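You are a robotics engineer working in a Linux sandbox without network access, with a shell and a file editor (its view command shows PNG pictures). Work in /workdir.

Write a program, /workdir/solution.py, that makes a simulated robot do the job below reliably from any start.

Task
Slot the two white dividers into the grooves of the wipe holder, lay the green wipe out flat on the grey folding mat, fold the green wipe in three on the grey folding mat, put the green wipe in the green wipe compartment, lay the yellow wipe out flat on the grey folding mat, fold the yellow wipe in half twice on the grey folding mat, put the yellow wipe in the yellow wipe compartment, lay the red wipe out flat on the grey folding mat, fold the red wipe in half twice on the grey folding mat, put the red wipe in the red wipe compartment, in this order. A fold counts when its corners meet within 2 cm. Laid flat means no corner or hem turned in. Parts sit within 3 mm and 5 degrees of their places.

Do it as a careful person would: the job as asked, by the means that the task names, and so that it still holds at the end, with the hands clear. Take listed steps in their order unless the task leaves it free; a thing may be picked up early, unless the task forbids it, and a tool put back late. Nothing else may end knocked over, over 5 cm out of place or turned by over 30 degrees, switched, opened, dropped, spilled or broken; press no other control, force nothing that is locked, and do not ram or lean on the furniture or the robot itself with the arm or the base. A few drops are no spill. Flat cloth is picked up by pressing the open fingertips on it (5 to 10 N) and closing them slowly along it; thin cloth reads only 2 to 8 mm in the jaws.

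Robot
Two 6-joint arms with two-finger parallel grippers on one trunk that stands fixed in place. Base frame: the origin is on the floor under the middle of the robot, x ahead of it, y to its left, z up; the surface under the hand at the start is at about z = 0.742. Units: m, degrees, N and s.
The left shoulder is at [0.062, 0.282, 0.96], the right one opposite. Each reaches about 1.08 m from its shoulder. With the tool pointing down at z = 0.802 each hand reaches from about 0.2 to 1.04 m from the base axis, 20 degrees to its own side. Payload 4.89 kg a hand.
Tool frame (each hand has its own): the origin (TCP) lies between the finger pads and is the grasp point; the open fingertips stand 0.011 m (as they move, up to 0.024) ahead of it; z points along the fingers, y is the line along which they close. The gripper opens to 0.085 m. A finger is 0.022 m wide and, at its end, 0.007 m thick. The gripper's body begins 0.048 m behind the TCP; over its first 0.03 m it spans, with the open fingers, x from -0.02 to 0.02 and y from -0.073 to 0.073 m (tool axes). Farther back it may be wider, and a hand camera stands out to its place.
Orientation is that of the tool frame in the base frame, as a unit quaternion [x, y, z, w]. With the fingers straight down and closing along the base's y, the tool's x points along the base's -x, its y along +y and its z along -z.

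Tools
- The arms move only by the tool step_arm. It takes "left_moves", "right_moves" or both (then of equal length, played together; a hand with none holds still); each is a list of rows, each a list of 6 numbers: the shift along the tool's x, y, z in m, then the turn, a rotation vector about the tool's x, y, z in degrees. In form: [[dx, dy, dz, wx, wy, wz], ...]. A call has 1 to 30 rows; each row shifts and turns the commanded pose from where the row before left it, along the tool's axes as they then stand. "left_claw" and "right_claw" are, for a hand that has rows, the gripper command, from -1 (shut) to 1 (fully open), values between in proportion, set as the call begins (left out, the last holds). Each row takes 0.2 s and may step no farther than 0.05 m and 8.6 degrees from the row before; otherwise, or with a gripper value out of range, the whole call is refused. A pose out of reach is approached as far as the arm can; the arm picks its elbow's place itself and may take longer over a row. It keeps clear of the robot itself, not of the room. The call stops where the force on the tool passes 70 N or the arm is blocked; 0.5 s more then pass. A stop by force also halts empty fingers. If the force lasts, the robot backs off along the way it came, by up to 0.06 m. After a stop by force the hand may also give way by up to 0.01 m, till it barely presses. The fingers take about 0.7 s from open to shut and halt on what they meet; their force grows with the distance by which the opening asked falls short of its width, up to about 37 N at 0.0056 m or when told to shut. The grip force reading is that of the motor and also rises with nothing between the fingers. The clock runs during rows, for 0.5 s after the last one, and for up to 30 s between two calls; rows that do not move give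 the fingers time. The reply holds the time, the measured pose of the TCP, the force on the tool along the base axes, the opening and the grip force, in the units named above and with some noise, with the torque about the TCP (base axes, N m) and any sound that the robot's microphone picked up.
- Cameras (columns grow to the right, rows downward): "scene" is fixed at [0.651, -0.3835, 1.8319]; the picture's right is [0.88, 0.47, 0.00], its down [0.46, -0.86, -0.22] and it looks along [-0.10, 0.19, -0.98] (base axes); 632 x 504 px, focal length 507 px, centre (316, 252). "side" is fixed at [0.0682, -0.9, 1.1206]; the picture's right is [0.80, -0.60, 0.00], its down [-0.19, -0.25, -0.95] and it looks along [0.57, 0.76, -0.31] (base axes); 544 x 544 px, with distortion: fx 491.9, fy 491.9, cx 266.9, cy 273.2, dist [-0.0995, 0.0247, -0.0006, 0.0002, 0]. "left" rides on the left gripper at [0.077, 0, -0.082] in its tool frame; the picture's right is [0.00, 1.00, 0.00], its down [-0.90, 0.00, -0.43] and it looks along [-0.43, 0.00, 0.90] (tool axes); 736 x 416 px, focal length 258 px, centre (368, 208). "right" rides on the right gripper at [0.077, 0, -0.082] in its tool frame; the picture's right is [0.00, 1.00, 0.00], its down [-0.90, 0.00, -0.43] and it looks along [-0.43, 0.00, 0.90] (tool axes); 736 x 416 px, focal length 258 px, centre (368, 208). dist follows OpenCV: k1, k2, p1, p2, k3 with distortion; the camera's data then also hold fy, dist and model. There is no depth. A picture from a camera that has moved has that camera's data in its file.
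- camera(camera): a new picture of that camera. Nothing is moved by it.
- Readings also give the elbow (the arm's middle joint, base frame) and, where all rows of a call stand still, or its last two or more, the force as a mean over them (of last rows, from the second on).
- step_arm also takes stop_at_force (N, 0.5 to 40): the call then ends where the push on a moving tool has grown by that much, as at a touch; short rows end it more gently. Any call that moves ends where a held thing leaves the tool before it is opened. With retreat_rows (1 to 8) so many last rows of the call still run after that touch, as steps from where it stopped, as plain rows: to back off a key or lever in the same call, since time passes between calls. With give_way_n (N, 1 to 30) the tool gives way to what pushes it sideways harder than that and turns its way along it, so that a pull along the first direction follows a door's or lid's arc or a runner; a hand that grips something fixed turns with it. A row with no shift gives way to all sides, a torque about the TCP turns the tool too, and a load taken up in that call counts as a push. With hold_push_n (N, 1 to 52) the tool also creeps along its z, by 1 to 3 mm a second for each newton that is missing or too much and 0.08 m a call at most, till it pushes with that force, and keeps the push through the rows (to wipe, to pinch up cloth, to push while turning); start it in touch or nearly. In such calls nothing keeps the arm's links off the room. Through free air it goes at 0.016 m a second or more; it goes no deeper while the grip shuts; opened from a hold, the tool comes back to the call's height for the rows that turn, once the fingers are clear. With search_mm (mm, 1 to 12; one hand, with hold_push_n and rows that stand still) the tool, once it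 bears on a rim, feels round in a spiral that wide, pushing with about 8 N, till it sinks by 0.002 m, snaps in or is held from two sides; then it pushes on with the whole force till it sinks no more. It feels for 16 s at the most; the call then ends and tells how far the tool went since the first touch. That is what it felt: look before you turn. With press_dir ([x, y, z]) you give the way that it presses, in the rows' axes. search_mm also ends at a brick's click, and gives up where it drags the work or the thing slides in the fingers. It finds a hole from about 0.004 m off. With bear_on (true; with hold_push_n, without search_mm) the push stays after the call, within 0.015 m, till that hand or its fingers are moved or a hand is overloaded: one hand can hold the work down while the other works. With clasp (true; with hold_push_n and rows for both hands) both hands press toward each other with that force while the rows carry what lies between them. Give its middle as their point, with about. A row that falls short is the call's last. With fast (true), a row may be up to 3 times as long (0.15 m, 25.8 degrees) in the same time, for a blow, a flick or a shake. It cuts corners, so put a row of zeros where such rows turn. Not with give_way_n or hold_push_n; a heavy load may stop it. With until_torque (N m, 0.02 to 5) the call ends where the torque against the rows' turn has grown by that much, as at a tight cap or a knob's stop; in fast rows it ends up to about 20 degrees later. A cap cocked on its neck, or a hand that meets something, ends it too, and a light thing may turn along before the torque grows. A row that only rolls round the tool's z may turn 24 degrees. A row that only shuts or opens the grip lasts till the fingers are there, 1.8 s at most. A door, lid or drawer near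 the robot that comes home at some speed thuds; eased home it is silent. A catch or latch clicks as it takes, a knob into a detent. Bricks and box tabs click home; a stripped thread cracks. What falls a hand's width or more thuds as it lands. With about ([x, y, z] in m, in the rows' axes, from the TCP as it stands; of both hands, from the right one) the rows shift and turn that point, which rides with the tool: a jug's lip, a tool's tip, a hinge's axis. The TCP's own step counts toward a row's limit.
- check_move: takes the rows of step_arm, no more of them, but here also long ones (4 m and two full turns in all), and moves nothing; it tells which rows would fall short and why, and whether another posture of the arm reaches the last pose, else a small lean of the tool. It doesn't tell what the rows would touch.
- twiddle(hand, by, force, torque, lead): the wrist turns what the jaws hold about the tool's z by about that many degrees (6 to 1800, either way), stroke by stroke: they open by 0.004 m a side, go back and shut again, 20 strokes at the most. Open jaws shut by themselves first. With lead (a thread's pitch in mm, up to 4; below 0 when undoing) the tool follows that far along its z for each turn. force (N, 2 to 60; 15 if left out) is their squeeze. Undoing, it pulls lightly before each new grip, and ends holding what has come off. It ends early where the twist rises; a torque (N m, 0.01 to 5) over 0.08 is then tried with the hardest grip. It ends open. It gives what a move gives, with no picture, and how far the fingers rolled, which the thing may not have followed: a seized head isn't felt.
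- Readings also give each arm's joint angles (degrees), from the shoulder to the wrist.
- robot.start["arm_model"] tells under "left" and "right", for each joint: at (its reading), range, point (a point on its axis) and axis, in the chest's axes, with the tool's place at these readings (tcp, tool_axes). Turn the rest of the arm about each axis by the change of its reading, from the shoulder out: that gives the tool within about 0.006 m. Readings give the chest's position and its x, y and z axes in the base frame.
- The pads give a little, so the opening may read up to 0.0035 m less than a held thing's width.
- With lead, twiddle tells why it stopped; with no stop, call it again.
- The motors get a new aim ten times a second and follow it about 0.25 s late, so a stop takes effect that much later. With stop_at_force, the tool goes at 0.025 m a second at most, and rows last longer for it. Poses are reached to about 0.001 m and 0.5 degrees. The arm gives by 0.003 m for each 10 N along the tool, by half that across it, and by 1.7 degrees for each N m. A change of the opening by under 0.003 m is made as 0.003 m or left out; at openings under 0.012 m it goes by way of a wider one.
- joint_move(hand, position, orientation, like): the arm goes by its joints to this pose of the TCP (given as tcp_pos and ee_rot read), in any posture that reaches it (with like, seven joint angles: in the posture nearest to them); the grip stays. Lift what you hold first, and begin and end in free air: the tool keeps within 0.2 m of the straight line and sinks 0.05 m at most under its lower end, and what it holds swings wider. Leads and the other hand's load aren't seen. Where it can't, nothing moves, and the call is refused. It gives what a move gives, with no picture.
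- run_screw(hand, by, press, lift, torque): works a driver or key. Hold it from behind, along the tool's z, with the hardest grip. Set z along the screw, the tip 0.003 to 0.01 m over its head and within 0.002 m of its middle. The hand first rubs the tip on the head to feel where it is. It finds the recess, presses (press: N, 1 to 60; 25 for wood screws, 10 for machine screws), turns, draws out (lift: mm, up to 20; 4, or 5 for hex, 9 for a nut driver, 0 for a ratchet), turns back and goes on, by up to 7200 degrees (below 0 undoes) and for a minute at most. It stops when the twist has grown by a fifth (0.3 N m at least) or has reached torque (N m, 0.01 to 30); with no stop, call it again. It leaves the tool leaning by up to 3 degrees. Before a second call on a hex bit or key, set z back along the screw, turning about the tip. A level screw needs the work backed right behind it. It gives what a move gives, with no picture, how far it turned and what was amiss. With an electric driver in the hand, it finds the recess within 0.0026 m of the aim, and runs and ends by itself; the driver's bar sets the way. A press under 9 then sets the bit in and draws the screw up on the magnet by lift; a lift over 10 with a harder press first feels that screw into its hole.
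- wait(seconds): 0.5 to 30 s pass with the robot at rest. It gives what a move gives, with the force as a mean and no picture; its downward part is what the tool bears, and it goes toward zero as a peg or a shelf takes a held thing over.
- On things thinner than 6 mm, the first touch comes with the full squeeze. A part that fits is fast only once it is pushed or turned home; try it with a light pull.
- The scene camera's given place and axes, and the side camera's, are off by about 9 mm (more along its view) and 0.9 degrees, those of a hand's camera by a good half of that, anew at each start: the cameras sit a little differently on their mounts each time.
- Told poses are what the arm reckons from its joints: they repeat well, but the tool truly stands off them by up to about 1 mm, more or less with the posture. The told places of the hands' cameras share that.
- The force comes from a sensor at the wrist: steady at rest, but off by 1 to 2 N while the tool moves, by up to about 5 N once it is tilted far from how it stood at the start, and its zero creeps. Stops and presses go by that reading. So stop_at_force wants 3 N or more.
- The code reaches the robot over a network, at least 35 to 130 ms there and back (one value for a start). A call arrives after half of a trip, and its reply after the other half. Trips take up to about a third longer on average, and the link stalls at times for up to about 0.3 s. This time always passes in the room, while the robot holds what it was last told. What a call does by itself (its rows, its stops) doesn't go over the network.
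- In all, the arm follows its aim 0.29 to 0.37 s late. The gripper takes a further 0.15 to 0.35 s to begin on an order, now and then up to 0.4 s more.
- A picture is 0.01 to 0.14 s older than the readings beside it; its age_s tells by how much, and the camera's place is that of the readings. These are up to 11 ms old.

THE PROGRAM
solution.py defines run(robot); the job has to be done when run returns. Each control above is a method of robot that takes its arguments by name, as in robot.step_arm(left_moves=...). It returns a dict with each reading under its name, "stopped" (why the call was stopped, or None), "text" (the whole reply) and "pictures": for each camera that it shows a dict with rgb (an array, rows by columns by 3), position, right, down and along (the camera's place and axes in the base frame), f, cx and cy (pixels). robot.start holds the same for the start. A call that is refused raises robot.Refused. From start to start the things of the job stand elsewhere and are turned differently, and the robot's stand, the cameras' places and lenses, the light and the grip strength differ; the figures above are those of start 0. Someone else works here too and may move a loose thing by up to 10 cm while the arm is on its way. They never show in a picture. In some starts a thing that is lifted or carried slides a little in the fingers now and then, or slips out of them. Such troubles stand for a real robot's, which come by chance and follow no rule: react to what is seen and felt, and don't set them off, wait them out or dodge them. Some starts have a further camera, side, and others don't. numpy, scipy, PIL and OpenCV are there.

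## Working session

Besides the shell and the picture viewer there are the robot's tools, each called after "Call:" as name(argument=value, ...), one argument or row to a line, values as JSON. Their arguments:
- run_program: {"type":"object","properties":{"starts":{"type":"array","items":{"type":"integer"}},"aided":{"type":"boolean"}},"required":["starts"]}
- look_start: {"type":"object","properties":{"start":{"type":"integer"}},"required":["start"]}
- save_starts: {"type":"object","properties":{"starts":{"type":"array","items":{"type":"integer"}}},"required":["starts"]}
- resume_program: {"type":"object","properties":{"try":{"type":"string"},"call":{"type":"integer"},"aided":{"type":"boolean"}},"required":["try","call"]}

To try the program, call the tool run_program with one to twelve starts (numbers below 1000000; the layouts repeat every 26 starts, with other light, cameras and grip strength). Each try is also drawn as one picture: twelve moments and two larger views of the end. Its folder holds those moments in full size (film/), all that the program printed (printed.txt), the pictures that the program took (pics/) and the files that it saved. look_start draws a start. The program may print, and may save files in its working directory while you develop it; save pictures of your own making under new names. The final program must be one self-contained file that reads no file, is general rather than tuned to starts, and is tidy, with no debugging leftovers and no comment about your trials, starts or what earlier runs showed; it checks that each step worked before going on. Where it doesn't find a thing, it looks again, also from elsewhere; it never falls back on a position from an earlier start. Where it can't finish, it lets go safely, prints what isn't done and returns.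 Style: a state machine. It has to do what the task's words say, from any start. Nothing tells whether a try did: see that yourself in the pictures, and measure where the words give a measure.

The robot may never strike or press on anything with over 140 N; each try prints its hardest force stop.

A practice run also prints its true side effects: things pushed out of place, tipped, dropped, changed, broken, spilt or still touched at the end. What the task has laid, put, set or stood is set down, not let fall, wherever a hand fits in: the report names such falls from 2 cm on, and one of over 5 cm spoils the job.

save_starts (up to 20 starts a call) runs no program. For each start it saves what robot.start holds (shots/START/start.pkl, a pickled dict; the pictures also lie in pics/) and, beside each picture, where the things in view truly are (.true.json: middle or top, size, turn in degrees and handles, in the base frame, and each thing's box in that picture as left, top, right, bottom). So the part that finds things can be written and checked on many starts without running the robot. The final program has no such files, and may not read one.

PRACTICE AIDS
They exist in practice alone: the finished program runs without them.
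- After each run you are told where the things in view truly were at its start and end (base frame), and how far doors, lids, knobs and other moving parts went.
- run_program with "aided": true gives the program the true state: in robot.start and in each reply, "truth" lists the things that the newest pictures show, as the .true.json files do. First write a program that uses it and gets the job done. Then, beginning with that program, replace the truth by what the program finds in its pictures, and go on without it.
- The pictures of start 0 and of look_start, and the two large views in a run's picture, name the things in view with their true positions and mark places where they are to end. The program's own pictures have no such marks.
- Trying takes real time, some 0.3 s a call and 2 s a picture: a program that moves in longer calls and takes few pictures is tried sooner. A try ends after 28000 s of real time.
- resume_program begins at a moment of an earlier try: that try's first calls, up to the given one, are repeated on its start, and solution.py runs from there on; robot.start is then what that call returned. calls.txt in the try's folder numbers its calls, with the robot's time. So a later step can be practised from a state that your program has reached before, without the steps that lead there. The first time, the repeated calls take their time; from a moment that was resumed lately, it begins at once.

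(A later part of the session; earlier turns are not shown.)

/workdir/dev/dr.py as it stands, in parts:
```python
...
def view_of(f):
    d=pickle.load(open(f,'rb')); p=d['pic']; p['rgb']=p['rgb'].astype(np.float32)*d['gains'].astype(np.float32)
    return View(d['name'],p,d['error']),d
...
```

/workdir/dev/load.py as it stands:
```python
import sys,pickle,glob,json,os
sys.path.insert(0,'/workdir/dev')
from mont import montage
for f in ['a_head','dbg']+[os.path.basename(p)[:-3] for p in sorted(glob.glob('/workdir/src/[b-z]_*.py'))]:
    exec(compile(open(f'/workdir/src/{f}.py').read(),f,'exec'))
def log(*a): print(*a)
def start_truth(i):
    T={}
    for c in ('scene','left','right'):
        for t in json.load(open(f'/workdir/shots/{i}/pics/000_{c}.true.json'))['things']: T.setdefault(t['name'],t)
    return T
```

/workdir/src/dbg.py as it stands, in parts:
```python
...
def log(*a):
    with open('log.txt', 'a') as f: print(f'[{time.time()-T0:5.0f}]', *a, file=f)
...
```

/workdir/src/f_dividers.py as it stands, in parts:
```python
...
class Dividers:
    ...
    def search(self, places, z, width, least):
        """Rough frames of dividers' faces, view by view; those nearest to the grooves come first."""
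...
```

Call:
run_program(
  starts=[300,301,302,303,304,305,306,307,308,309,310,311],
  aided=true,
)

```text
start 300: the program ran to its end; ended at 175 s after 149 calls; force stops 0; side effects: none; picture: runs/136_start300/film.png
truly, at the start (base frame, m): white divider middle [0.901, -0.465, 0.78], turned -90.0 degrees; white divider middle [0.945, -0.465, 0.78], turned -90.0 degrees; green wipe middle [0.985, -0.047, 0.755], its own corners [[1.002, -0.011, 0.741], [0.937, 0.05, 0.761], [0.932, -0.134, 0.741], [1.046, -0.156, 0.744]], 32% lying open; grey folding mat top [0.688, -0.105, 0.741], turned -90.0 degrees; green wipe compartment top [0.794, -0.473, 0.744], turned -90.0 degrees; yellow wipe middle [0.605, 0.198, 0.759], its own corners [[0.567, 0.157, 0.741], [0.629, 0.104, 0.762], [0.689, 0.259, 0.741], [0.578, 0.287, 0.743]], 27% lying open; yellow wipe compartment top [0.632, -0.387, 0.744], turned -90.0 degrees; red wipe middle [0.891, 0.246, 0.757], its own corners [[0.861, 0.263, 0.741], [0.792, 0.205, 0.75], [0.973, 0.229, 0.742], [0.987, 0.301, 0.741]], 34% lying open; red wipe compartment top [0.632, -0.559, 0.744], turned -90.0 degrees
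truly, at the end (base frame, m): white divider middle [0.723, -0.386, 0.772], turned -90.0 degrees; white divider middle [0.945, -0.465, 0.78], turned -90.0 degrees; green wipe middle [0.985, -0.047, 0.755], its own corners [[1.002, -0.011, 0.741], [0.937, 0.05, 0.761], [0.932, -0.134, 0.741], [1.046, -0.156, 0.744]], 32% lying open; grey folding mat top [0.688, -0.105, 0.741], turned -90.0 degrees; green wipe compartment top [0.794, -0.473, 0.744], turned -90.0 degrees; yellow wipe middle [0.605, 0.198, 0.759], its own corners [[0.567, 0.157, 0.741], [0.629, 0.104, 0.762], [0.689, 0.259, 0.741], [0.578, 0.287, 0.743]], 27% lying open; yellow wipe compartment top [0.632, -0.387, 0.744], turned -90.0 degrees; red wipe middle [0.891, 0.246, 0.757], its own corners [[0.861, 0.263, 0.741], [0.792, 0.205, 0.75], [0.973, 0.229, 0.742], [0.987, 0.301, 0.741]], 34% lying open; red wipe compartment top [0.632, -0.559, 0.744], turned -90.0 degrees
slot divider: forced drop
take divider: no standing divider was found
take divider: no standing divider was found
take divider: no standing divider was found
take divider: no standing divider was found
take divider: no standing divider was found
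Not done: divider 2, the green wipe, the yellow wipe, the red wipe

start 301: the program ran to its end; ended at 164 s after 102 calls; force stops 0; side effects: none; picture: runs/136_start301/film.png
truly, at the start (base frame, m): white divider middle [0.801, -0.465, 0.78], turned -90.0 degrees; white divider middle [0.845, -0.465, 0.78], turned -90.0 degrees; green wipe middle [0.879, -0.055, 0.755], its own corners [[0.899, -0.02, 0.741], [0.836, 0.043, 0.754], [0.821, -0.149, 0.741], [0.955, -0.166, 0.743]], 35% lying open; grey folding mat top [0.588, -0.105, 0.741], turned -90.0 degrees; green wipe compartment top [0.694, -0.473, 0.744], turned -90.0 degrees; yellow wipe middle [0.502, 0.266, 0.754], its own corners [[0.509, 0.233, 0.741], [0.572, 0.181, 0.751], [0.485, 0.322, 0.751], [0.423, 0.372, 0.742]], 31% lying open; yellow wipe compartment top [0.532, -0.387, 0.744], turned -90.0 degrees; red wipe middle [0.824, 0.27, 0.757], its own corners [[0.802, 0.282, 0.741], [0.737, 0.228, 0.759], [0.847, 0.274, 0.764], [0.929, 0.318, 0.744]], 28% lying open; red wipe compartment top [0.532, -0.559, 0.744], turned -90.0 degrees
truly, at the end (base frame, m): white divider middle [0.623, -0.387, 0.772], turned -90.0 degrees; white divider middle [0.623, -0.559, 0.772], turned -90.0 degrees; green wipe middle [0.879, -0.055, 0.755], its own corners [[0.899, -0.02, 0.741], [0.836, 0.043, 0.754], [0.821, -0.149, 0.741], [0.955, -0.166, 0.743]], 35% lying open; grey folding mat top [0.588, -0.105, 0.741], turned -90.0 degrees; green wipe compartment top [0.694, -0.473, 0.744], turned -90.0 degrees; yellow wipe middle [0.502, 0.266, 0.754], its own corners [[0.509, 0.233, 0.741], [0.572, 0.181, 0.751], [0.485, 0.322, 0.751], [0.423, 0.372, 0.742]], 31% lying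 open; yellow wipe compartment top [0.532, -0.387, 0.744], turned -90.0 degrees; red wipe middle [0.824, 0.27, 0.757], its own corners [[0.802, 0.282, 0.741], [0.737, 0.228, 0.759], [0.847, 0.274, 0.764], [0.929, 0.318, 0.744]], 28% lying open; red wipe compartment top [0.532, -0.559, 0.744], turned -90.0 degrees
slot divider: forced drop
Done.

start 302: the program ran to its end; ended at 180 s after 144 calls; force stops 0; side effects: none; picture: runs/136_start302/film.png
truly, at the start (base frame, m): white divider middle [0.751, -0.415, 0.78], turned -90.0 degrees; white divider middle [0.795, -0.415, 0.78], turned -90.0 degrees; green wipe middle [0.833, 0.011, 0.755], its own corners [[0.855, 0.045, 0.741], [0.795, 0.107, 0.76], [0.802, -0.076, 0.741], [0.864, -0.09, 0.742]], 28% lying open; grey folding mat top [0.538, -0.055, 0.741], turned -90.0 degrees; green wipe compartment top [0.644, -0.423, 0.744], turned -90.0 degrees; yellow wipe middle [0.467, 0.311, 0.755], its own corners [[0.446, 0.273, 0.741], [0.517, 0.211, 0.76], [0.494, 0.398, 0.741], [0.442, 0.415, 0.741]], 32% lying open; yellow wipe compartment top [0.482, -0.337, 0.744], turned -90.0 degrees; red wipe middle [0.738, 0.343, 0.755], its own corners [[0.705, 0.367, 0.741], [0.626, 0.329, 0.763], [0.787, 0.333, 0.751], [0.844, 0.374, 0.742]], 30% lying open; red wipe compartment top [0.482, -0.509, 0.744], turned -90.0 degrees
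truly, at the end (base frame, m): white divider middle [0.733, -0.402, 0.761], turned -90.0 degrees; white divider middle [0.573, -0.337, 0.772], turned -90.0 degrees; green wipe middle [0.833, 0.011, 0.755], its own corners [[0.855, 0.045, 0.741], [0.795, 0.107, 0.76], [0.802, -0.076, 0.741], [0.864, -0.09, 0.742]], 28% lying open; grey folding mat top [0.538, -0.055, 0.741], turned -90.0 degrees; green wipe compartment top [0.644, -0.423, 0.744], turned -90.0 degrees; yellow wipe middle [0.467, 0.311, 0.755], its own corners [[0.446, 0.273, 0.741], [0.517, 0.211, 0.76], [0.494, 0.398, 0.741], [0.442, 0.415, 0.741]], 32% lying open; yellow wipe compartment top [0.482, -0.337, 0.744], turned -90.0 degrees; red wipe middle [0.738, 0.343, 0.755], its own corners [[0.705, 0.367, 0.741], [0.626, 0.329, 0.763], [0.787, 0.333, 0.751], [0.844, 0.374, 0.742]], 30% lying open; red wipe compartment top [0.482, -0.509, 0.744], turned -90.0 degrees
slot divider: forced drop
take divider: no standing divider was found
take divider: no standing divider was found
take divider: no standing divider was found
take divider: no standing divider was found
take divider: no standing divider was found
take divider: no standing divider was found
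Not done: divider 2, the green wipe, the yellow wipe, the red wipe

start 303: the program ran to its end; ended at 162 s after 101 calls; force stops 0; side effects: none; picture: runs/136_start303/film.png
truly, at the start (base frame, m): white divider middle [0.751, -0.415, 0.78], turned -90.0 degrees; white divider middle [0.795, -0.415, 0.78], turned -90.0 degrees; green wipe middle [0.835, -0.01, 0.754], its own corners [[0.85, 0.032, 0.741], [0.8, 0.091, 0.745], [0.817, -0.079, 0.741], [0.889, -0.098, 0.741]], 41% lying open; grey folding mat top [0.538, -0.055, 0.741], turned -90.0 degrees; green wipe compartment top [0.644, -0.423, 0.744], turned -90.0 degrees; yellow wipe middle [0.473, 0.319, 0.755], its own corners [[0.455, 0.296, 0.741], [0.489, 0.213, 0.748], [0.522, 0.401, 0.741], [0.459, 0.42, 0.741]], 34% lying open; yellow wipe compartment top [0.482, -0.337, 0.744], turned -90.0 degrees; red wipe middle [0.73, 0.33, 0.754], its own corners [[0.693, 0.353, 0.741], [0.618, 0.317, 0.753], [0.772, 0.325, 0.756], [0.816, 0.406, 0.743]], 31% lying open; red wipe compartment top [0.482, -0.509, 0.744], turned -90.0 degrees
truly, at the end (base frame, m): white divider middle [0.573, -0.509, 0.772], turned -90.0 degrees; white divider middle [0.573, -0.337, 0.772], turned -90.0 degrees; green wipe middle [0.835, -0.01, 0.754], its own corners [[0.85, 0.032, 0.741], [0.8, 0.091, 0.745], [0.817, -0.079, 0.741], [0.889, -0.098, 0.741]], 41% lying open; grey folding mat top [0.538, -0.055, 0.741], turned -90.0 degrees; green wipe compartment top [0.644, -0.423, 0.744], turned -90.0 degrees; yellow wipe middle [0.473, 0.319, 0.755], its own corners [[0.455, 0.296, 0.741], [0.489, 0.213, 0.748], [0.522, 0.401, 0.741], [0.459, 0.42, 0.741]], 34% lying open;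 yellow wipe compartment top [0.482, -0.337, 0.744], turned -90.0 degrees; red wipe middle [0.73, 0.33, 0.754], its own corners [[0.693, 0.353, 0.741], [0.618, 0.317, 0.753], [0.772, 0.325, 0.756], [0.816, 0.406, 0.743]], 31% lying open; red wipe compartment top [0.482, -0.509, 0.744], turned -90.0 degrees
slot divider: forced drop
Done.

start 304: the program ran to its end; ended at 186 s after 129 calls; force stops 0; side effects: none; picture: runs/136_start304/film.png
truly, at the start (base frame, m): white divider middle [0.751, -0.465, 0.78], turned -90.0 degrees; white divider middle [0.795, -0.465, 0.78], turned -90.0 degrees; green wipe middle [0.809, 0.014, 0.756], its own corners [[0.836, 0.064, 0.742], [0.767, 0.114, 0.759], [0.816, -0.067, 0.741], [0.795, -0.077, 0.743]], 27% lying open; grey folding mat top [0.538, -0.105, 0.741], turned -90.0 degrees; green wipe compartment top [0.644, -0.473, 0.744], turned -90.0 degrees; yellow wipe middle [0.487, 0.198, 0.756], its own corners [[0.472, 0.166, 0.741], [0.526, 0.095, 0.749], [0.508, 0.288, 0.741], [0.406, 0.309, 0.742]], 35% lying open; yellow wipe compartment top [0.482, -0.387, 0.744], turned -90.0 degrees; red wipe middle [0.72, 0.241, 0.755], its own corners [[0.682, 0.263, 0.741], [0.62, 0.193, 0.756], [0.81, 0.201, 0.741], [0.819, 0.317, 0.742]], 33% lying open; red wipe compartment top [0.482, -0.559, 0.744], turned -90.0 degrees
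truly, at the end (base frame, m): white divider middle [0.573, -0.385, 0.772], turned -90.0 degrees; white divider middle [0.594, -0.56, 0.772], turned -90.0 degrees; green wipe middle [0.809, 0.014, 0.756], its own corners [[0.836, 0.064, 0.742], [0.767, 0.114, 0.759], [0.816, -0.067, 0.741], [0.795, -0.077, 0.743]], 27% lying open; grey folding mat top [0.538, -0.105, 0.741], turned -90.0 degrees; green wipe compartment top [0.644, -0.473, 0.744], turned -90.0 degrees; yellow wipe middle [0.487, 0.198, 0.756], its own corners [[0.472, 0.166, 0.741], [0.526, 0.095, 0.749], [0.508, 0.288, 0.741], [0.406, 0.309, 0.742]], 35% lying open; yellow wipe compartment top [0.482, -0.387, 0.744], turned -90.0 degrees; red wipe middle [0.72, 0.241, 0.755], its own corners [[0.682, 0.263, 0.741], [0.62, 0.193, 0.756], [0.81, 0.201, 0.741], [0.819, 0.317, 0.742]], 33% lying open; red wipe compartment top [0.482, -0.559, 0.744], turned -90.0 degrees
slot divider: forced drop
slot divider: the divider does not enter its grooves
slot divider: the divider does not enter its grooves
slot divider: the divider does not enter its grooves
take divider: the divider slipped from the fingers
Not done: divider 2, the green wipe, the yellow wipe, the red wipe

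start 305: the program ran to its end; ended at 161 s after 95 calls; force stops 0; side effects: none; picture: runs/136_start305/film.png
truly, at the start (base frame, m): white divider middle [0.851, -0.465, 0.78], turned -90.0 degrees; white divider middle [0.895, -0.465, 0.78], turned -90.0 degrees; green wipe middle [0.969, -0.032, 0.754], its own corners [[0.974, 0.007, 0.741], [0.905, 0.052, 0.756], [0.936, -0.127, 0.741], [1.061, -0.134, 0.742]], 34% lying open; grey folding mat top [0.638, -0.105, 0.741], turned -90.0 degrees; green wipe compartment top [0.744, -0.473, 0.744], turned -90.0 degrees; yellow wipe middle [0.587, 0.192, 0.756], its own corners [[0.573, 0.159, 0.741], [0.631, 0.101, 0.753], [0.638, 0.286, 0.741], [0.495, 0.29, 0.743]], 34% lying open; yellow wipe compartment top [0.582, -0.387, 0.744], turned -90.0 degrees; red wipe middle [0.883, 0.248, 0.755], its own corners [[0.843, 0.275, 0.741], [0.783, 0.221, 0.748], [0.967, 0.188, 0.741], [0.972, 0.298, 0.741]], 37% lying open; red wipe compartment top [0.582, -0.559, 0.744], turned -90.0 degrees
truly, at the end (base frame, m): white divider middle [0.673, -0.559, 0.772], turned -90.0 degrees; white divider middle [0.673, -0.386, 0.772], turned -90.0 degrees; green wipe middle [0.969, -0.032, 0.754], its own corners [[0.974, 0.007, 0.741], [0.905, 0.052, 0.756], [0.936, -0.127, 0.741], [1.061, -0.134, 0.742]], 34% lying open; grey folding mat top [0.638, -0.105, 0.741], turned -90.0 degrees; green wipe compartment top [0.744, -0.473, 0.744], turned -90.0 degrees; yellow wipe middle [0.587, 0.192, 0.756], its own corners [[0.573, 0.159, 0.741], [0.631, 0.101, 0.753], [0.638, 0.286, 0.741], [0.495, 0.29, 0.743]], 34% lying open; yellow wipe compartment top [0.582, -0.387, 0.744], turned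 -90.0 degrees; red wipe middle [0.883, 0.248, 0.755], its own corners [[0.843, 0.275, 0.741], [0.783, 0.221, 0.748], [0.967, 0.188, 0.741], [0.972, 0.298, 0.741]], 37% lying open; red wipe compartment top [0.582, -0.559, 0.744], turned -90.0 degrees
slot divider: forced drop
Done.

start 306: the program ran to its end; ended at 170 s after 101 calls; force stops 0; side effects: none; picture: runs/136_start306/film.png
truly, at the start (base frame, m): white divider middle [0.851, -0.415, 0.78], turned -90.0 degrees; white divider middle [0.895, -0.415, 0.78], turned -90.0 degrees; green wipe middle [0.915, -0.017, 0.754], its own corners [[0.944, 0.027, 0.741], [0.885, 0.09, 0.754], [0.862, -0.102, 0.741], [0.984, -0.143, 0.746]], 39% lying open; grey folding mat top [0.638, -0.055, 0.741], turned -90.0 degrees; green wipe compartment top [0.744, -0.423, 0.744], turned -90.0 degrees; yellow wipe middle [0.544, 0.304, 0.754], its own corners [[0.526, 0.243, 0.741], [0.607, 0.211, 0.768], [0.585, 0.398, 0.741], [0.439, 0.376, 0.738]], 38% lying open; yellow wipe compartment top [0.582, -0.337, 0.744], turned -90.0 degrees; red wipe middle [0.85, 0.342, 0.756], its own corners [[0.798, 0.355, 0.741], [0.774, 0.264, 0.761], [0.947, 0.309, 0.741], [0.916, 0.466, 0.744]], 38% lying open; red wipe compartment top [0.582, -0.509, 0.744], turned -90.0 degrees
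truly, at the end (base frame, m): white divider middle [0.673, -0.509, 0.772], turned -90.0 degrees; white divider middle [0.673, -0.338, 0.772], turned -90.0 degrees; green wipe middle [0.915, -0.017, 0.754], its own corners [[0.944, 0.027, 0.741], [0.885, 0.09, 0.754], [0.862, -0.102, 0.741], [0.984, -0.143, 0.746]], 39% lying open; grey folding mat top [0.638, -0.055, 0.741], turned -90.0 degrees; green wipe compartment top [0.744, -0.423, 0.744], turned -90.0 degrees; yellow wipe middle [0.544, 0.304, 0.754], its own corners [[0.526, 0.243, 0.741], [0.607, 0.211, 0.768], [0.585, 0.398, 0.741], [0.439, 0.376, 0.738]], 38% lying open; yellow wipe compartment top [0.582, -0.337, 0.744], turned -90.0 degrees; red wipe middle [0.85, 0.342, 0.756], its own corners [[0.798, 0.355, 0.741], [0.774, 0.264, 0.761], [0.947, 0.309, 0.741], [0.916, 0.466, 0.744]], 38% lying open; red wipe compartment top [0.582, -0.509, 0.744], turned -90.0 degrees
slot divider: forced drop
Done.

start 307: the program ran to its end; ended at 113 s after 75 calls; force stops 0; side effects: none; picture: runs/136_start307/film.png
truly, at the start (base frame, m): white divider middle [0.851, -0.365, 0.78], turned -90.0 degrees; white divider middle [0.895, -0.365, 0.78], turned -90.0 degrees; green wipe middle [0.923, 0.057, 0.754], its own corners [[0.944, 0.098, 0.741], [0.878, 0.157, 0.761], [0.896, -0.043, 0.741], [0.954, -0.046, 0.741]], 30% lying open; grey folding mat top [0.638, -0.005, 0.741], turned -90.0 degrees; green wipe compartment top [0.744, -0.373, 0.744], turned -90.0 degrees; yellow wipe middle [0.555, 0.335, 0.756], its own corners [[0.538, 0.313, 0.741], [0.575, 0.232, 0.75], [0.593, 0.413, 0.741], [0.548, 0.436, 0.741]], 32% lying open; yellow wipe compartment top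 [0.582, -0.287, 0.744], turned -90.0 degrees; red wipe middle [0.871, 0.384, 0.755], its own corners [[0.839, 0.396, 0.741], [0.788, 0.325, 0.756], [0.967, 0.337, 0.741], [0.955, 0.495, 0.745]], 37% lying open; red wipe compartment top [0.582, -0.459, 0.744], turned -90.0 degrees
truly, at the end (base frame, m): white divider middle [0.674, -0.286, 0.772], turned -90.0 degrees; white divider middle [0.674, -0.459, 0.772], turned -90.0 degrees; green wipe middle [0.923, 0.057, 0.754], its own corners [[0.944, 0.098, 0.741], [0.878, 0.157, 0.761], [0.896, -0.043, 0.741], [0.954, -0.046, 0.741]], 30% lying open; grey folding mat top [0.638, -0.005, 0.741], turned -90.0 degrees; green wipe compartment top [0.744, -0.373, 0.744], turned -90.0 degrees; yellow wipe middle [0.555, 0.335, 0.756], its own corners [[0.538, 0.313, 0.741], [0.575, 0.232, 0.75], [0.593, 0.413, 0.741], [0.548, 0.436, 0.741]], 32% lying open; yellow wipe compartment top [0.582, -0.287, 0.744], turned -90.0 degrees; red wipe middle [0.871, 0.384, 0.755], its own corners [[0.839, 0.396, 0.741], [0.788, 0.325, 0.756], [0.967, 0.337, 0.741], [0.955, 0.495, 0.745]], 37% lying open; red wipe compartment top [0.582, -0.459, 0.744], turned -90.0 degrees
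slot divider: forced drop
Done.

start 308: the program ran to its end; ended at 189 s after 132 calls; force stops 0; side effects: none; picture: runs/136_start308/film.png
truly, at the start (base frame, m): white divider middle [0.701, -0.365, 0.78], turned -90.0 degrees; white divider middle [0.745, -0.365, 0.78], turned -90.0 degrees; green wipe middle [0.773, 0.044, 0.754], its own corners [[0.785, 0.085, 0.741], [0.719, 0.136, 0.751], [0.746, -0.054, 0.741], [0.843, -0.058, 0.743]], 34% lying open; grey folding mat top [0.488, -0.005, 0.741], turned -90.0 degrees; green wipe compartment top [0.594, -0.373, 0.744], turned -90.0 degrees; yellow wipe middle [0.43, 0.308, 0.756], its own corners [[0.41, 0.272, 0.741], [0.478, 0.209, 0.756], [0.455, 0.411, 0.741], [0.35, 0.363, 0.742]], 28% lying open; yellow wipe compartment top [0.432, -0.287, 0.744], turned -90.0 degrees; red wipe middle [0.723, 0.383, 0.755], its own corners [[0.694, 0.367, 0.741], [0.645, 0.306, 0.748], [0.828, 0.4, 0.741], [0.799, 0.49, 0.742]], 35% lying open; red wipe compartment top [0.432, -0.459, 0.744], turned -90.0 degrees
truly, at the end (base frame, m): white divider middle [0.541, -0.303, 0.746], turned -70.0 degrees; white divider middle [0.523, -0.285, 0.776], turned -90.0 degrees; green wipe middle [0.773, 0.044, 0.754], its own corners [[0.785, 0.085, 0.741], [0.719, 0.136, 0.751], [0.746, -0.054, 0.741], [0.843, -0.058, 0.743]], 34% lying open; grey folding mat top [0.488, -0.005, 0.741], turned -90.0 degrees; green wipe compartment top [0.594, -0.373, 0.744], turned -90.0 degrees; yellow wipe middle [0.43, 0.308, 0.756], its own corners [[0.41, 0.272, 0.741], [0.478, 0.209, 0.756], [0.455, 0.411, 0.741], [0.35, 0.363, 0.742]], 28% lying open; yellow wipe compartment top [0.432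, -0.287, 0.744], turned -90.0 degrees; red wipe middle [0.723, 0.383, 0.755], its own corners [[0.694, 0.367, 0.741], [0.645, 0.306, 0.748], [0.828, 0.4, 0.741], [0.799, 0.49, 0.742]], 35% lying open; red wipe compartment top [0.432, -0.459, 0.744], turned -90.0 degrees
slot divider: forced drop
raise divider: the fallen divider could not be drawn clear
slot divider: the divider does not enter its grooves
Not done: divider 1, divider 2, the green wipe, the yellow wipe, the red wipe

start 309: the program ran to its end; ended at 153 s after 96 calls; force stops 0; side effects: none; picture: runs/136_start309/film.png
truly, at the start (base frame, m): white divider middle [0.751, -0.465, 0.78], turned -90.0 degrees; white divider middle [0.795, -0.465, 0.78], turned -90.0 degrees; green wipe middle [0.848, 0.019, 0.757], its own corners [[0.874, 0.054, 0.741], [0.816, 0.109, 0.757], [0.859, -0.016, 0.741], [0.899, -0.078, 0.743]], 25% lying open; grey folding mat top [0.538, -0.105, 0.741], turned -90.0 degrees; green wipe compartment top [0.644, -0.473, 0.744], turned -90.0 degrees; yellow wipe middle [0.479, 0.278, 0.757], its own corners [[0.471, 0.247, 0.741], [0.559, 0.216, 0.751], [0.514, 0.382, 0.741], [0.384, 0.355, 0.741]], 33% lying open; yellow wipe compartment top [0.482, -0.387, 0.744], turned -90.0 degrees; red wipe middle [0.72, 0.24, 0.755], its own corners [[0.682, 0.263, 0.741], [0.62, 0.193, 0.756], [0.81, 0.2, 0.741], [0.819, 0.316, 0.742]], 33% lying open; red wipe compartment top [0.482, -0.559, 0.744], turned -90.0 degrees
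truly, at the end (base frame, m): white divider middle [0.573, -0.558, 0.772], turned -90.0 degrees; white divider middle [0.573, -0.387, 0.772], turned -90.0 degrees; green wipe middle [0.848, 0.019, 0.757], its own corners [[0.874, 0.054, 0.741], [0.816, 0.109, 0.757], [0.859, -0.016, 0.741], [0.899, -0.078, 0.743]], 25% lying open; grey folding mat top [0.538, -0.105, 0.741], turned -90.0 degrees; green wipe compartment top [0.644, -0.473, 0.744], turned -90.0 degrees; yellow wipe middle [0.479, 0.278, 0.757], its own corners [[0.471, 0.247, 0.741], [0.559, 0.216, 0.751], [0.514, 0.382, 0.741], [0.384, 0.355, 0.741]], 33% lying open; yellow wipe compartment top [0.482, -0.387, 0.744], turned -90.0 degrees; red wipe middle [0.72, 0.24, 0.755], its own corners [[0.682, 0.263, 0.741], [0.62, 0.193, 0.756], [0.81, 0.2, 0.741], [0.819, 0.316, 0.742]], 33% lying open; red wipe compartment top [0.482, -0.559, 0.744], turned -90.0 degrees
slot divider: forced drop
Done.

start 310: the program ran to its end; ended at 151 s after 94 calls; force stops 0; side effects: none; picture: runs/136_start310/film.png
truly, at the start (base frame, m): white divider middle [0.801, -0.465, 0.78], turned -90.0 degrees; white divider middle [0.845, -0.465, 0.78], turned -90.0 degrees; green wipe middle [0.909, 0.005, 0.755], its own corners [[0.916, 0.047, 0.741], [0.874, 0.11, 0.754], [0.9, -0.082, 0.745], [0.988, -0.036, 0.743]], 29% lying open; grey folding mat top [0.588, -0.105, 0.741], turned -90.0 degrees; green wipe compartment top [0.694, -0.473, 0.744], turned -90.0 degrees; yellow wipe middle [0.526, 0.265, 0.755], its own corners [[0.499, 0.228, 0.741], [0.56, 0.16, 0.755], [0.589, 0.354, 0.741], [0.443, 0.379, 0.743]], 38% lying open; yellow wipe compartment top [0.532, -0.387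, 0.744], turned -90.0 degrees; red wipe middle [0.77, 0.241, 0.755], its own corners [[0.732, 0.263, 0.741], [0.67, 0.193, 0.756], [0.86, 0.201, 0.741], [0.869, 0.317, 0.742]], 33% lying open; red wipe compartment top [0.532, -0.559, 0.744], turned -90.0 degrees
truly, at the end (base frame, m): white divider middle [0.623, -0.385, 0.772], turned -90.0 degrees; white divider middle [0.623, -0.559, 0.772], turned -90.0 degrees; green wipe middle [0.909, 0.005, 0.755], its own corners [[0.916, 0.047, 0.741], [0.874, 0.11, 0.754], [0.9, -0.082, 0.745], [0.988, -0.036, 0.743]], 29% lying open; grey folding mat top [0.588, -0.105, 0.741], turned -90.0 degrees; green wipe compartment top [0.694, -0.473, 0.744], turned -90.0 degrees; yellow wipe middle [0.526, 0.265, 0.755], its own corners [[0.499, 0.228, 0.741], [0.56, 0.16, 0.755], [0.589, 0.354, 0.741], [0.443, 0.379, 0.743]], 38% lying open; yellow wipe compartment top [0.532, -0.387, 0.744], turned -90.0 degrees; red wipe middle [0.77, 0.241, 0.755], its own corners [[0.732, 0.263, 0.741], [0.67, 0.193, 0.756], [0.86, 0.201, 0.741], [0.869, 0.317, 0.742]], 33% lying open; red wipe compartment top [0.532, -0.559, 0.744], turned -90.0 degrees
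slot divider: forced drop
Done.

start 311: the program ran to its end; ended at 164 s after 95 calls; force stops 0; side effects: none; picture: runs/136_start311/film.png
truly, at the start (base frame, m): white divider middle [0.801, -0.415, 0.78], turned -90.0 degrees; white divider middle [0.845, -0.415, 0.78], turned -90.0 degrees; green wipe middle [0.884, -0.012, 0.754], its own corners [[0.921, 0.024, 0.741], [0.871, 0.094, 0.754], [0.845, -0.086, 0.741], [0.919, -0.132, 0.743]], 34% lying open; grey folding mat top [0.588, -0.055, 0.741], turned -90.0 degrees; green wipe compartment top [0.694, -0.423, 0.744], turned -90.0 degrees; yellow wipe middle [0.515, 0.273, 0.758], its own corners [[0.486, 0.245, 0.741], [0.527, 0.172, 0.756], [0.548, 0.354, 0.741], [0.473, 0.37, 0.742]], 26% lying open; yellow wipe compartment top [0.532, -0.337, 0.744], turned -90.0 degrees; red wipe middle [0.769, 0.358, 0.755], its own corners [[0.744, 0.371, 0.741], [0.663, 0.355, 0.746], [0.847, 0.315, 0.741], [0.867, 0.367, 0.741]], 34% lying open; red wipe compartment top [0.532, -0.509, 0.744], turned -90.0 degrees
truly, at the end (base frame, m): white divider middle [0.623, -0.337, 0.772], turned -90.0 degrees; white divider middle [0.623, -0.507, 0.772], turned -90.0 degrees; green wipe middle [0.884, -0.012, 0.754], its own corners [[0.921, 0.024, 0.741], [0.871, 0.094, 0.754], [0.845, -0.086, 0.741], [0.919, -0.132, 0.743]], 34% lying open; grey folding mat top [0.588, -0.055, 0.741], turned -90.0 degrees; green wipe compartment top [0.694, -0.423, 0.744], turned -90.0 degrees; yellow wipe middle [0.515, 0.273, 0.758], its own corners [[0.486, 0.245, 0.741], [0.527, 0.172, 0.756], [0.548, 0.354, 0.741], [0.473, 0.37, 0.742]], 26% lying open; yellow wipe compartment top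 [0.532, -0.337, 0.744], turned -90.0 degrees; red wipe middle [0.769, 0.358, 0.755], its own corners [[0.744, 0.371, 0.741], [0.663, 0.355, 0.746], [0.847, 0.315, 0.741], [0.867, 0.367, 0.741]], 34% lying open; red wipe compartment top [0.532, -0.509, 0.744], turned -90.0 degrees
slot divider: forced drop
Done.
```

```bash
cd /workdir; for s in 300 302 304 308; do echo == $s; grep -E 'STATE|faces|trace_div|fallen|seated|HEIGHTS|FAILED|STOOD|look ' runs/136_start$s/log.txt | cut -c9-230 | sed -n '9,60p' | grep -v '^look' | head -36; done
```

```text
== 300
STATE TAKE_DIVIDER ['green'] 10
faces 0.005 [([0.223, 0.009], np.float64(90.0)), ([0.178, 0.008], np.float64(90.0))] [0.96 0.95]
trace_divider Frame(origin=array([ 0.9008, -0.4656]), turn=np.float64(89.97627111687004)) [ True  True] 0.808 0.16431303284784848
STATE SLOT_DIVIDER ['green'] 23
FAILED forced drop
STATE CHECK_SLOT ['green'] 31
seated None [([0.157, 0.015], 0.768, -90.0, 0), ([0.223, 0.008], 0.78, -90.0, 0)]
STATE RAISE_DIVIDER ['green'] 33
faces 0.056 [] []
faces 0.056 [] []
STATE TAKE_DIVIDER ['green'] 37
faces 0.005 [([0.223, 0.009], np.float64(90.0)), ([0.154, 0.012], np.float64(90.0))] [0.96 0.92]
trace_divider Frame(origin=array([ 0.8784, -0.4611]), turn=np.float64(90.01967764449856)) [ True  True] 0.796 0.1643655718144903
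STATE SLOT_DIVIDER ['green'] 49
STATE CHECK_SLOT ['green'] 59
seated [-0.     -0.0003] [([0.001, 0.087], 0.772, -90.0, 0), ([0.223, 0.008], 0.78, -90.0, 0)]
HEIGHTS [0.8    0.8002]
STATE TAKE_DIVIDER ['green'] 70
faces 0.005 [([0.223, 0.009], np.float64(90.0)), ([0.002, 0.085], np.float64(90.0))] [0.96 0.9 ]
trace_divider Frame(origin=array([ 0.9453, -0.4641]), turn=np.float64(90.03109404343441)) [ True False] 0.808 0.16363720837785525
faces 0.005 [] []
faces 0.005 [([0.223, 0.009], np.float64(90.0)), ([-0.0, 0.084], np.float64(90.0))] [0.95 0.94]
trace_divider Frame(origin=array([ 0.9451, -0.464 ]), turn=np.float64(90.02409715360248)) [ True False] 0.808 0.16395994619028414
faces 0.005 [([0.001, 0.081], np.float64(90.0))] [0.9]
FAILED no standing divider was found
STATE CHECK_SLOT ['green'] 85
seated None [([0.001, 0.087], 0.772, -90.0, 0), ([0.223, 0.008], 0.78, -90.0, 0)]
STATE RAISE_DIVIDER ['green'] 87
faces 0.056 [] []
faces 0.056 [] []
STATE TAKE_DIVIDER ['green'] 91
faces 0.005 [([0.223, 0.009], np.float64(90.0)), ([0.002, 0.084], np.float64(90.0))] [0.96 0.91]
trace_divider Frame(origin=array([ 0.9452, -0.4641]), turn=np.float64(90.02835716225981)) [ True False] 0.808 0.16359554541513882
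== 302
STATE TAKE_DIVIDER ['green'] 9
faces 0.005 [([0.179, 0.009], np.float64(90.0)), ([0.224, 0.01], np.float64(90.0))] [0.96 0.94]
trace_divider Frame(origin=array([ 0.7504, -0.4132]), turn=np.float64(89.71233024701463)) [ True  True] 0.808 0.16435729953813855
STATE SLOT_DIVIDER ['green'] 22
FAILED forced drop
STATE CHECK_SLOT ['green'] 29
seated None [([0.161, 0.021], 0.761, -90.0, 45), ([0.223, 0.008], 0.78, -90.0, 0)]
STATE RAISE_DIVIDER ['green'] 31
faces 0.056 [] []
faces 0.056 [] []
STATE TAKE_DIVIDER ['green'] 35
faces 0.005 [([0.223, 0.008], np.float64(90.0))] [0.94]
trace_divider Frame(origin=array([ 0.7943, -0.4147]), turn=np.float64(89.68478888615309)) [ True  True] 0.808 0.16407715708674925
STATE SLOT_DIVIDER ['green'] 48
STATE CHECK_SLOT ['green'] 58
seated [0.     0.0005] [([0.161, 0.021], 0.761, -90.0, 45), ([0.001, 0.085], 0.772, -90.0, 0)]
HEIGHTS [0.7993 0.7994]
STATE TAKE_DIVIDER ['green'] 69
faces 0.005 [([0.002, 0.084], np.float64(90.0))] [0.92]
faces 0.005 [] []
faces 0.005 [([0.001, 0.084], np.float64(90.0))] [0.92]
faces 0.005 [([0.001, 0.09], np.float64(90.0))] [0.89]
FAILED no standing divider was found
STATE CHECK_SLOT ['green'] 81
seated None [([0.161, 0.021], 0.761, -90.0, 45), ([0.001, 0.085], 0.772, -90.0, 0)]
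STATE RAISE_DIVIDER ['green'] 82
faces 0.056 [] []
faces 0.056 [] []
STATE TAKE_DIVIDER ['green'] 86
faces 0.005 [([0.002, 0.084], np.float64(90.0))] [0.91]
faces 0.005 [] []
faces 0.005 [([0.001, 0.084], np.float64(90.0))] [0.9]
faces 0.005 [([0.001, 0.09], np.float64(90.0))] [0.89]
== 304
STATE TAKE_DIVIDER ['green'] 9
faces 0.005 [([0.18, 0.007], np.float64(90.0)), ([0.223, 0.007], np.float64(90.0))] [0.95 0.95]
trace_divider Frame(origin=array([ 0.7514, -0.4659]), turn=np.float64(90.08479816154451)) [ True  True] 0.808 0.16408951301317692
STATE SLOT_DIVIDER ['green'] 22
STATE CHECK_SLOT ['green'] 32
seated [ 0.     -0.0002] [([-0.0, 0.087], 0.772, -90.0, 0), ([0.222, 0.008], 0.78, -90.0, 0)]
HEIGHTS [0.7999 0.7997]
STATE TAKE_DIVIDER ['green'] 44
faces 0.005 [([0.223, 0.007], np.float64(90.0)), ([0.003, 0.083], np.float64(90.0))] [0.96 0.91]
trace_divider Frame(origin=array([ 0.7953, -0.4659]), turn=np.float64(89.97589709620249)) [ True  True] 0.808 0.163729456120145
STATE SLOT_DIVIDER ['green'] 56
FAILED forced drop
STATE CHECK_SLOT ['green'] 64
seated None [([-0.0, 0.087], 0.772, -90.0, 0), ([0.021, -0.086], 0.772, -90.0, 0)]
STATE RAISE_DIVIDER ['green'] 66
faces 0.056 [] []
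faces 0.056 [] []
STATE TAKE_DIVIDER ['green'] 70
faces 0.005 [([0.023, -0.085], np.float64(90.0)), ([0.003, 0.083], np.float64(90.0))] [0.92 0.91]
trace_divider Frame(origin=array([ 0.5949, -0.5589]), turn=np.float64(90.14934258235273)) [ True  True] 0.808 0.16345472632381014
STATE SLOT_DIVIDER ['green'] 82
FAILED the divider does not enter its grooves
STATE CHECK_SLOT ['green'] 95
seated None [([-0.0, 0.087], 0.772, -90.0, 0), ([0.021, -0.086], 0.772, -90.0, 0)]
STATE RAISE_DIVIDER ['green'] 98
faces 0.056 [] []
faces 0.056 [] []
STATE TAKE_DIVIDER ['green'] 102
faces 0.005 [([0.023, -0.087], np.float64(90.0)), ([0.003, 0.083], np.float64(90.0))] [0.92 0.91]
trace_divider Frame(origin=array([ 0.5947, -0.5604]), turn=np.float64(90.05794829623056)) [ True  True] 0.808 0.16310357461054648
STATE SLOT_DIVIDER ['green'] 114
FAILED the divider does not enter its grooves
STATE CHECK_SLOT ['green'] 127
seated None [([-0.0, 0.088], 0.772, -90.0, 0), ([0.022, -0.087], 0.772, -90.0, 0)]
STATE RAISE_DIVIDER ['green'] 130
== 308
STATE TAKE_DIVIDER ['green'] 9
faces 0.005 [([0.223, 0.008], np.float64(90.0)), ([0.178, 0.008], np.float64(90.0))] [0.97 0.96]
trace_divider Frame(origin=array([ 0.7025, -0.3657]), turn=np.float64(89.89264685672408)) [ True  True] 0.808 0.16394201069680295
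STATE SLOT_DIVIDER ['green'] 21
FAILED forced drop
STATE CHECK_SLOT ['green'] 30
seated None [([-0.023, 0.08], 0.765, -78.0, 90), ([0.221, 0.008], 0.78, -90.0, 0)]
STATE RAISE_DIVIDER ['green'] 32
faces 0.056 [([-0.028, 0.093], np.float64(98.0))] [0.65]
fallen 0.7743 [] [] [([0.017, 0.07], 0.746, -70.0, 90), ([0.221, 0.008], 0.78, -90.0, 0)]
FAILED the fallen divider could not be drawn clear
STATE TAKE_DIVIDER ['green'] 48
faces 0.005 [([0.223, 0.008], np.float64(90.0))] [0.96]
trace_divider Frame(origin=array([ 0.7464, -0.3657]), turn=np.float64(89.81218250412446)) [ True  True] 0.808 0.16431281500656794
STATE SLOT_DIVIDER ['green'] 60
STATE CHECK_SLOT ['green'] 70
seated [ 0.     -0.0005] [([0.017, 0.07], 0.746, -70.0, 90), ([-0.001, 0.086], 0.776, -90.0, 0)]
HEIGHTS [0.804  0.8042]
STATE RAISE_DIVIDER ['green'] 81
faces 0.056 [] []
faces 0.056 [] []
STATE TAKE_DIVIDER ['green'] 85
faces 0.005 [([0.001, 0.084], np.float64(90.0))] [0.9]
trace_divider Frame(origin=array([ 0.5243, -0.2892]), turn=np.float64(89.77469472908744)) [ True  True] 0.8 0.1669467376922294
STATE SLOT_DIVIDER ['green'] 98
STATE CHECK_SLOT ['green'] 107
seated [ 0.     -0.0003] [([0.017, 0.07], 0.746, -70.0, 90), ([-0.001, 0.087], 0.776, -90.0, 0)]
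HEIGHTS [0.8039 0.8042]
STATE RAISE_DIVIDER ['green'] 118
faces 0.056 [] []
faces 0.056 [] []
STATE TAKE_DIVIDER ['green'] 122
faces 0.005 [([0.001, 0.085], np.float64(90.0))] [0.91]
trace_divider Frame(origin=array([ 0.5245, -0.2877]), turn=np.float64(89.73368344034593)) [ True  True] 0.8 0.16701320994586158
STATE SLOT_DIVIDER ['green'] 134
```

```bash
cd /workdir; cat > dev/dr4.py <<'E'
from dr import *
def lk(run,s,pat,k):
    d=f'/workdir/runs/{run}_start{s}'; n=None; out=[]
    for l in open(d+'/log.txt'):
        m=re.search(r' look (\d+) (\w+)',l)
        if m: n=f'{d}/look{int(m.group(1)):03d}_{m.group(2)}.pkl'
        if re.search(pat,l): out.append(n)
    return view_of(out[k])
if __name__=='__main__':
    L=[lk(136,300,'trace_div',2),lk(136,300,'trace_div',0),lk(136,304,'trace_div',2),lk(136,302,'faces 0.005',2),lk(136,308,'faces 0.056',0),lk(136,308,'trace_div',2)]
    ims=[np.clip(v.rgb,0,255).astype(np.uint8)[0:330,188:548] for v,_ in L]
    ims=[cv2.resize(i,None,fx=1.5,fy=1.5) for i in ims]
    cv2.imwrite('/workdir/tmp/v.png',np.vstack([np.hstack(ims[:3]),np.hstack(ims[3:])])[...,::-1])
E
cd dev; python3 dr4.py; grep -A12 'faces 0.056 \[(' ../runs/136_start308/log.txt | cut -c9-200 | head -14; grep -h -A16 'fallen' ../runs/136_start305/log.txt | cut -c9-220
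```

```text
faces 0.056 [([-0.028, 0.093], np.float64(98.0))] [0.65]
  t=37.0 (3.5s, real 1.9) r [0.4979, -0.2807, 0.8297] e1 F[0.8, 0.3, 0.1] o0.0799 {'fast': True}  
  t=39.6 (2.6s, real 1.9) r [0.4979, -0.2805, 0.7873] e42 F[0.5, 0.9, 1.3] o0.0799 {'stop_at_force': 4} stopped in row 2 (right hand): the force on the tool changed by as much as was asked; th
  t=42.5 (2.9s, real 2.2) r [0.5948, -0.326, 0.7696] e17 F[0.8, 0.2, -0.1] o0.0799 {'hold_push_n': 8}  
  t=44.2 (1.7s, real 1.5) l [0.4801, 0.4146, 1.0499] e0 F[0.4, 0.2, 0.4] o0.0853 r [0.5932, -0.3266, 0.8603] e2 F[0.6, 0.3, -0.2] o0.0799 {'fast': True}  
  t=45.5 (1.3s, real 0.9) l [0.48, 0.4146, 1.0499] e0 F[0.4, 0.3, 0.0] o0.0853 r [0.6153, -0.327, 0.9588] e0 F[0.5, 0.3, -0.2] o0.085 {'fast': True}  
look 12 right
fallen 0.7743 [] [] [([0.017, 0.07], 0.746, -70.0, 90), ([0.221, 0.008], 0.78, -90.0, 0)]
FAILED the fallen divider could not be drawn clear
  t=47.4 (1.9s, real 1.1) l [0.48, 0.4146, 1.0499] e0 F[0.4, 0.1, 0.1] o0.0853 {'fast': True}  
  t=48.2 (0.8s, real 0.5) r [0.6151, -0.327, 0.9586] e1 F[0.5, 0.3, -0.3] o0.085   
STATE TAKE_DIVIDER ['green'] 48
  t=50.1 (1.9s, real 1.5) l [0.4801, 0.4146, 1.0499] e0 F[0.0, 0.2, 0.6] o0.0853 r [0.6242, -0.3741, 1.0691] e0 F[0.4, 0.4, -0.4] o0.085 {'fast': True}  
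fallen 0.7478 [([0.071, 0.025], np.float64(90.0))] [0.86] [([0.072, 0.026], 0.746, -90.0, 90), ([0.223, 0.009], 0.78, -90.0, 0)]
  t=53.2 (3.1s, real 1.9) l [0.4802, 0.3158, 1.0504] e1 F[-1.1, -0.1, -0.4] o0.07 r [0.7425, -0.4977, 0.8495] e1 F[0.0, -0.7, 0.3] o0.0703 {'fast': True}  
  t=57.4 (4.2s, real 3.0) r [0.7431, -0.4975, 0.7623] e1 F[0.3, -0.6, 0.9] o0.0703 {'stop_at_force': 8}  
  t=59.5 (2.1s, real 1.6) r [0.7437, -0.4972, 0.7641] e2 F[0.9, -2.0, 4.1] o0.0561   
  t=64.5 (5.0s, real 4.7) r [0.4811, -0.0994, 0.9145] e3 F[-1.8, -1.4, 0.1] o0.0561   
DIV 0.0561 [([0.494, -0.048, 0.901], -90.0, 45), ([0.895, -0.465, 0.78], -90.0, 0)]
  t=67.4 (2.9s, real 2.6) l [0.5464, 0.0001, 0.9581] e2 F[-2.1, -1.8, 0.4] o0.0264 {'fast': True}  
  t=69.9 (2.5s, real 2.1) l [0.5161, 0.0001, 0.9241] e1 F[-1.2, -1.4, 0.2] o0.0264 {'stop_at_force': 6}  
  t=71.4 (1.5s, real 1.7) l [0.5164, 0.0003, 0.9239] e1 F[-0.2, -1.1, 0.3] o0.004   
  t=72.9 (1.5s, real 1.5) r [0.4814, -0.0997, 0.9145] e0 F[-2.0, -0.8, 0.2] o0.0749   
  t=74.1 (1.2s, real 1.2) r [0.4476, -0.1004, 0.9522] e0 F[-1.6, -1.2, 0.6] o0.0749   
  t=76.5 (2.4s, real 2.0) r [0.4784, -0.5246, 1.0505] e2 F[0.0, -0.6, 0.2] o0.0848 {'fast': True}  
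  t=79.2 (2.7s, real 2.4) l [0.5583, -0.0551, 0.8168] e1 F[-1.6, -0.5, -1.0] o0.004   
  t=80.9 (1.7s, real 1.4) l [0.5584, -0.0552, 0.8006] e14 F[-0.6, 0.5, 1.6] o0.004 {'stop_at_force': 5} stopped in row 1 (left hand): the force on the tool changed by as much as was asked; the commanded pose now 
  t=82.2 (1.3s, real 0.9) l [0.5584, -0.0551, 0.8005] e0 F[-0.5, -0.4, 0.1] o0.0261   
  t=83.3 (1.1s, real 0.9) l [0.5571, -0.0532, 0.8568] e1 F[-0.7, 0.5, -0.6] o0.0261   
STOOD [([0.558, -0.104, 0.769], -90.0, 0), ([0.895, -0.465, 0.78], -90.0, 0)]
```

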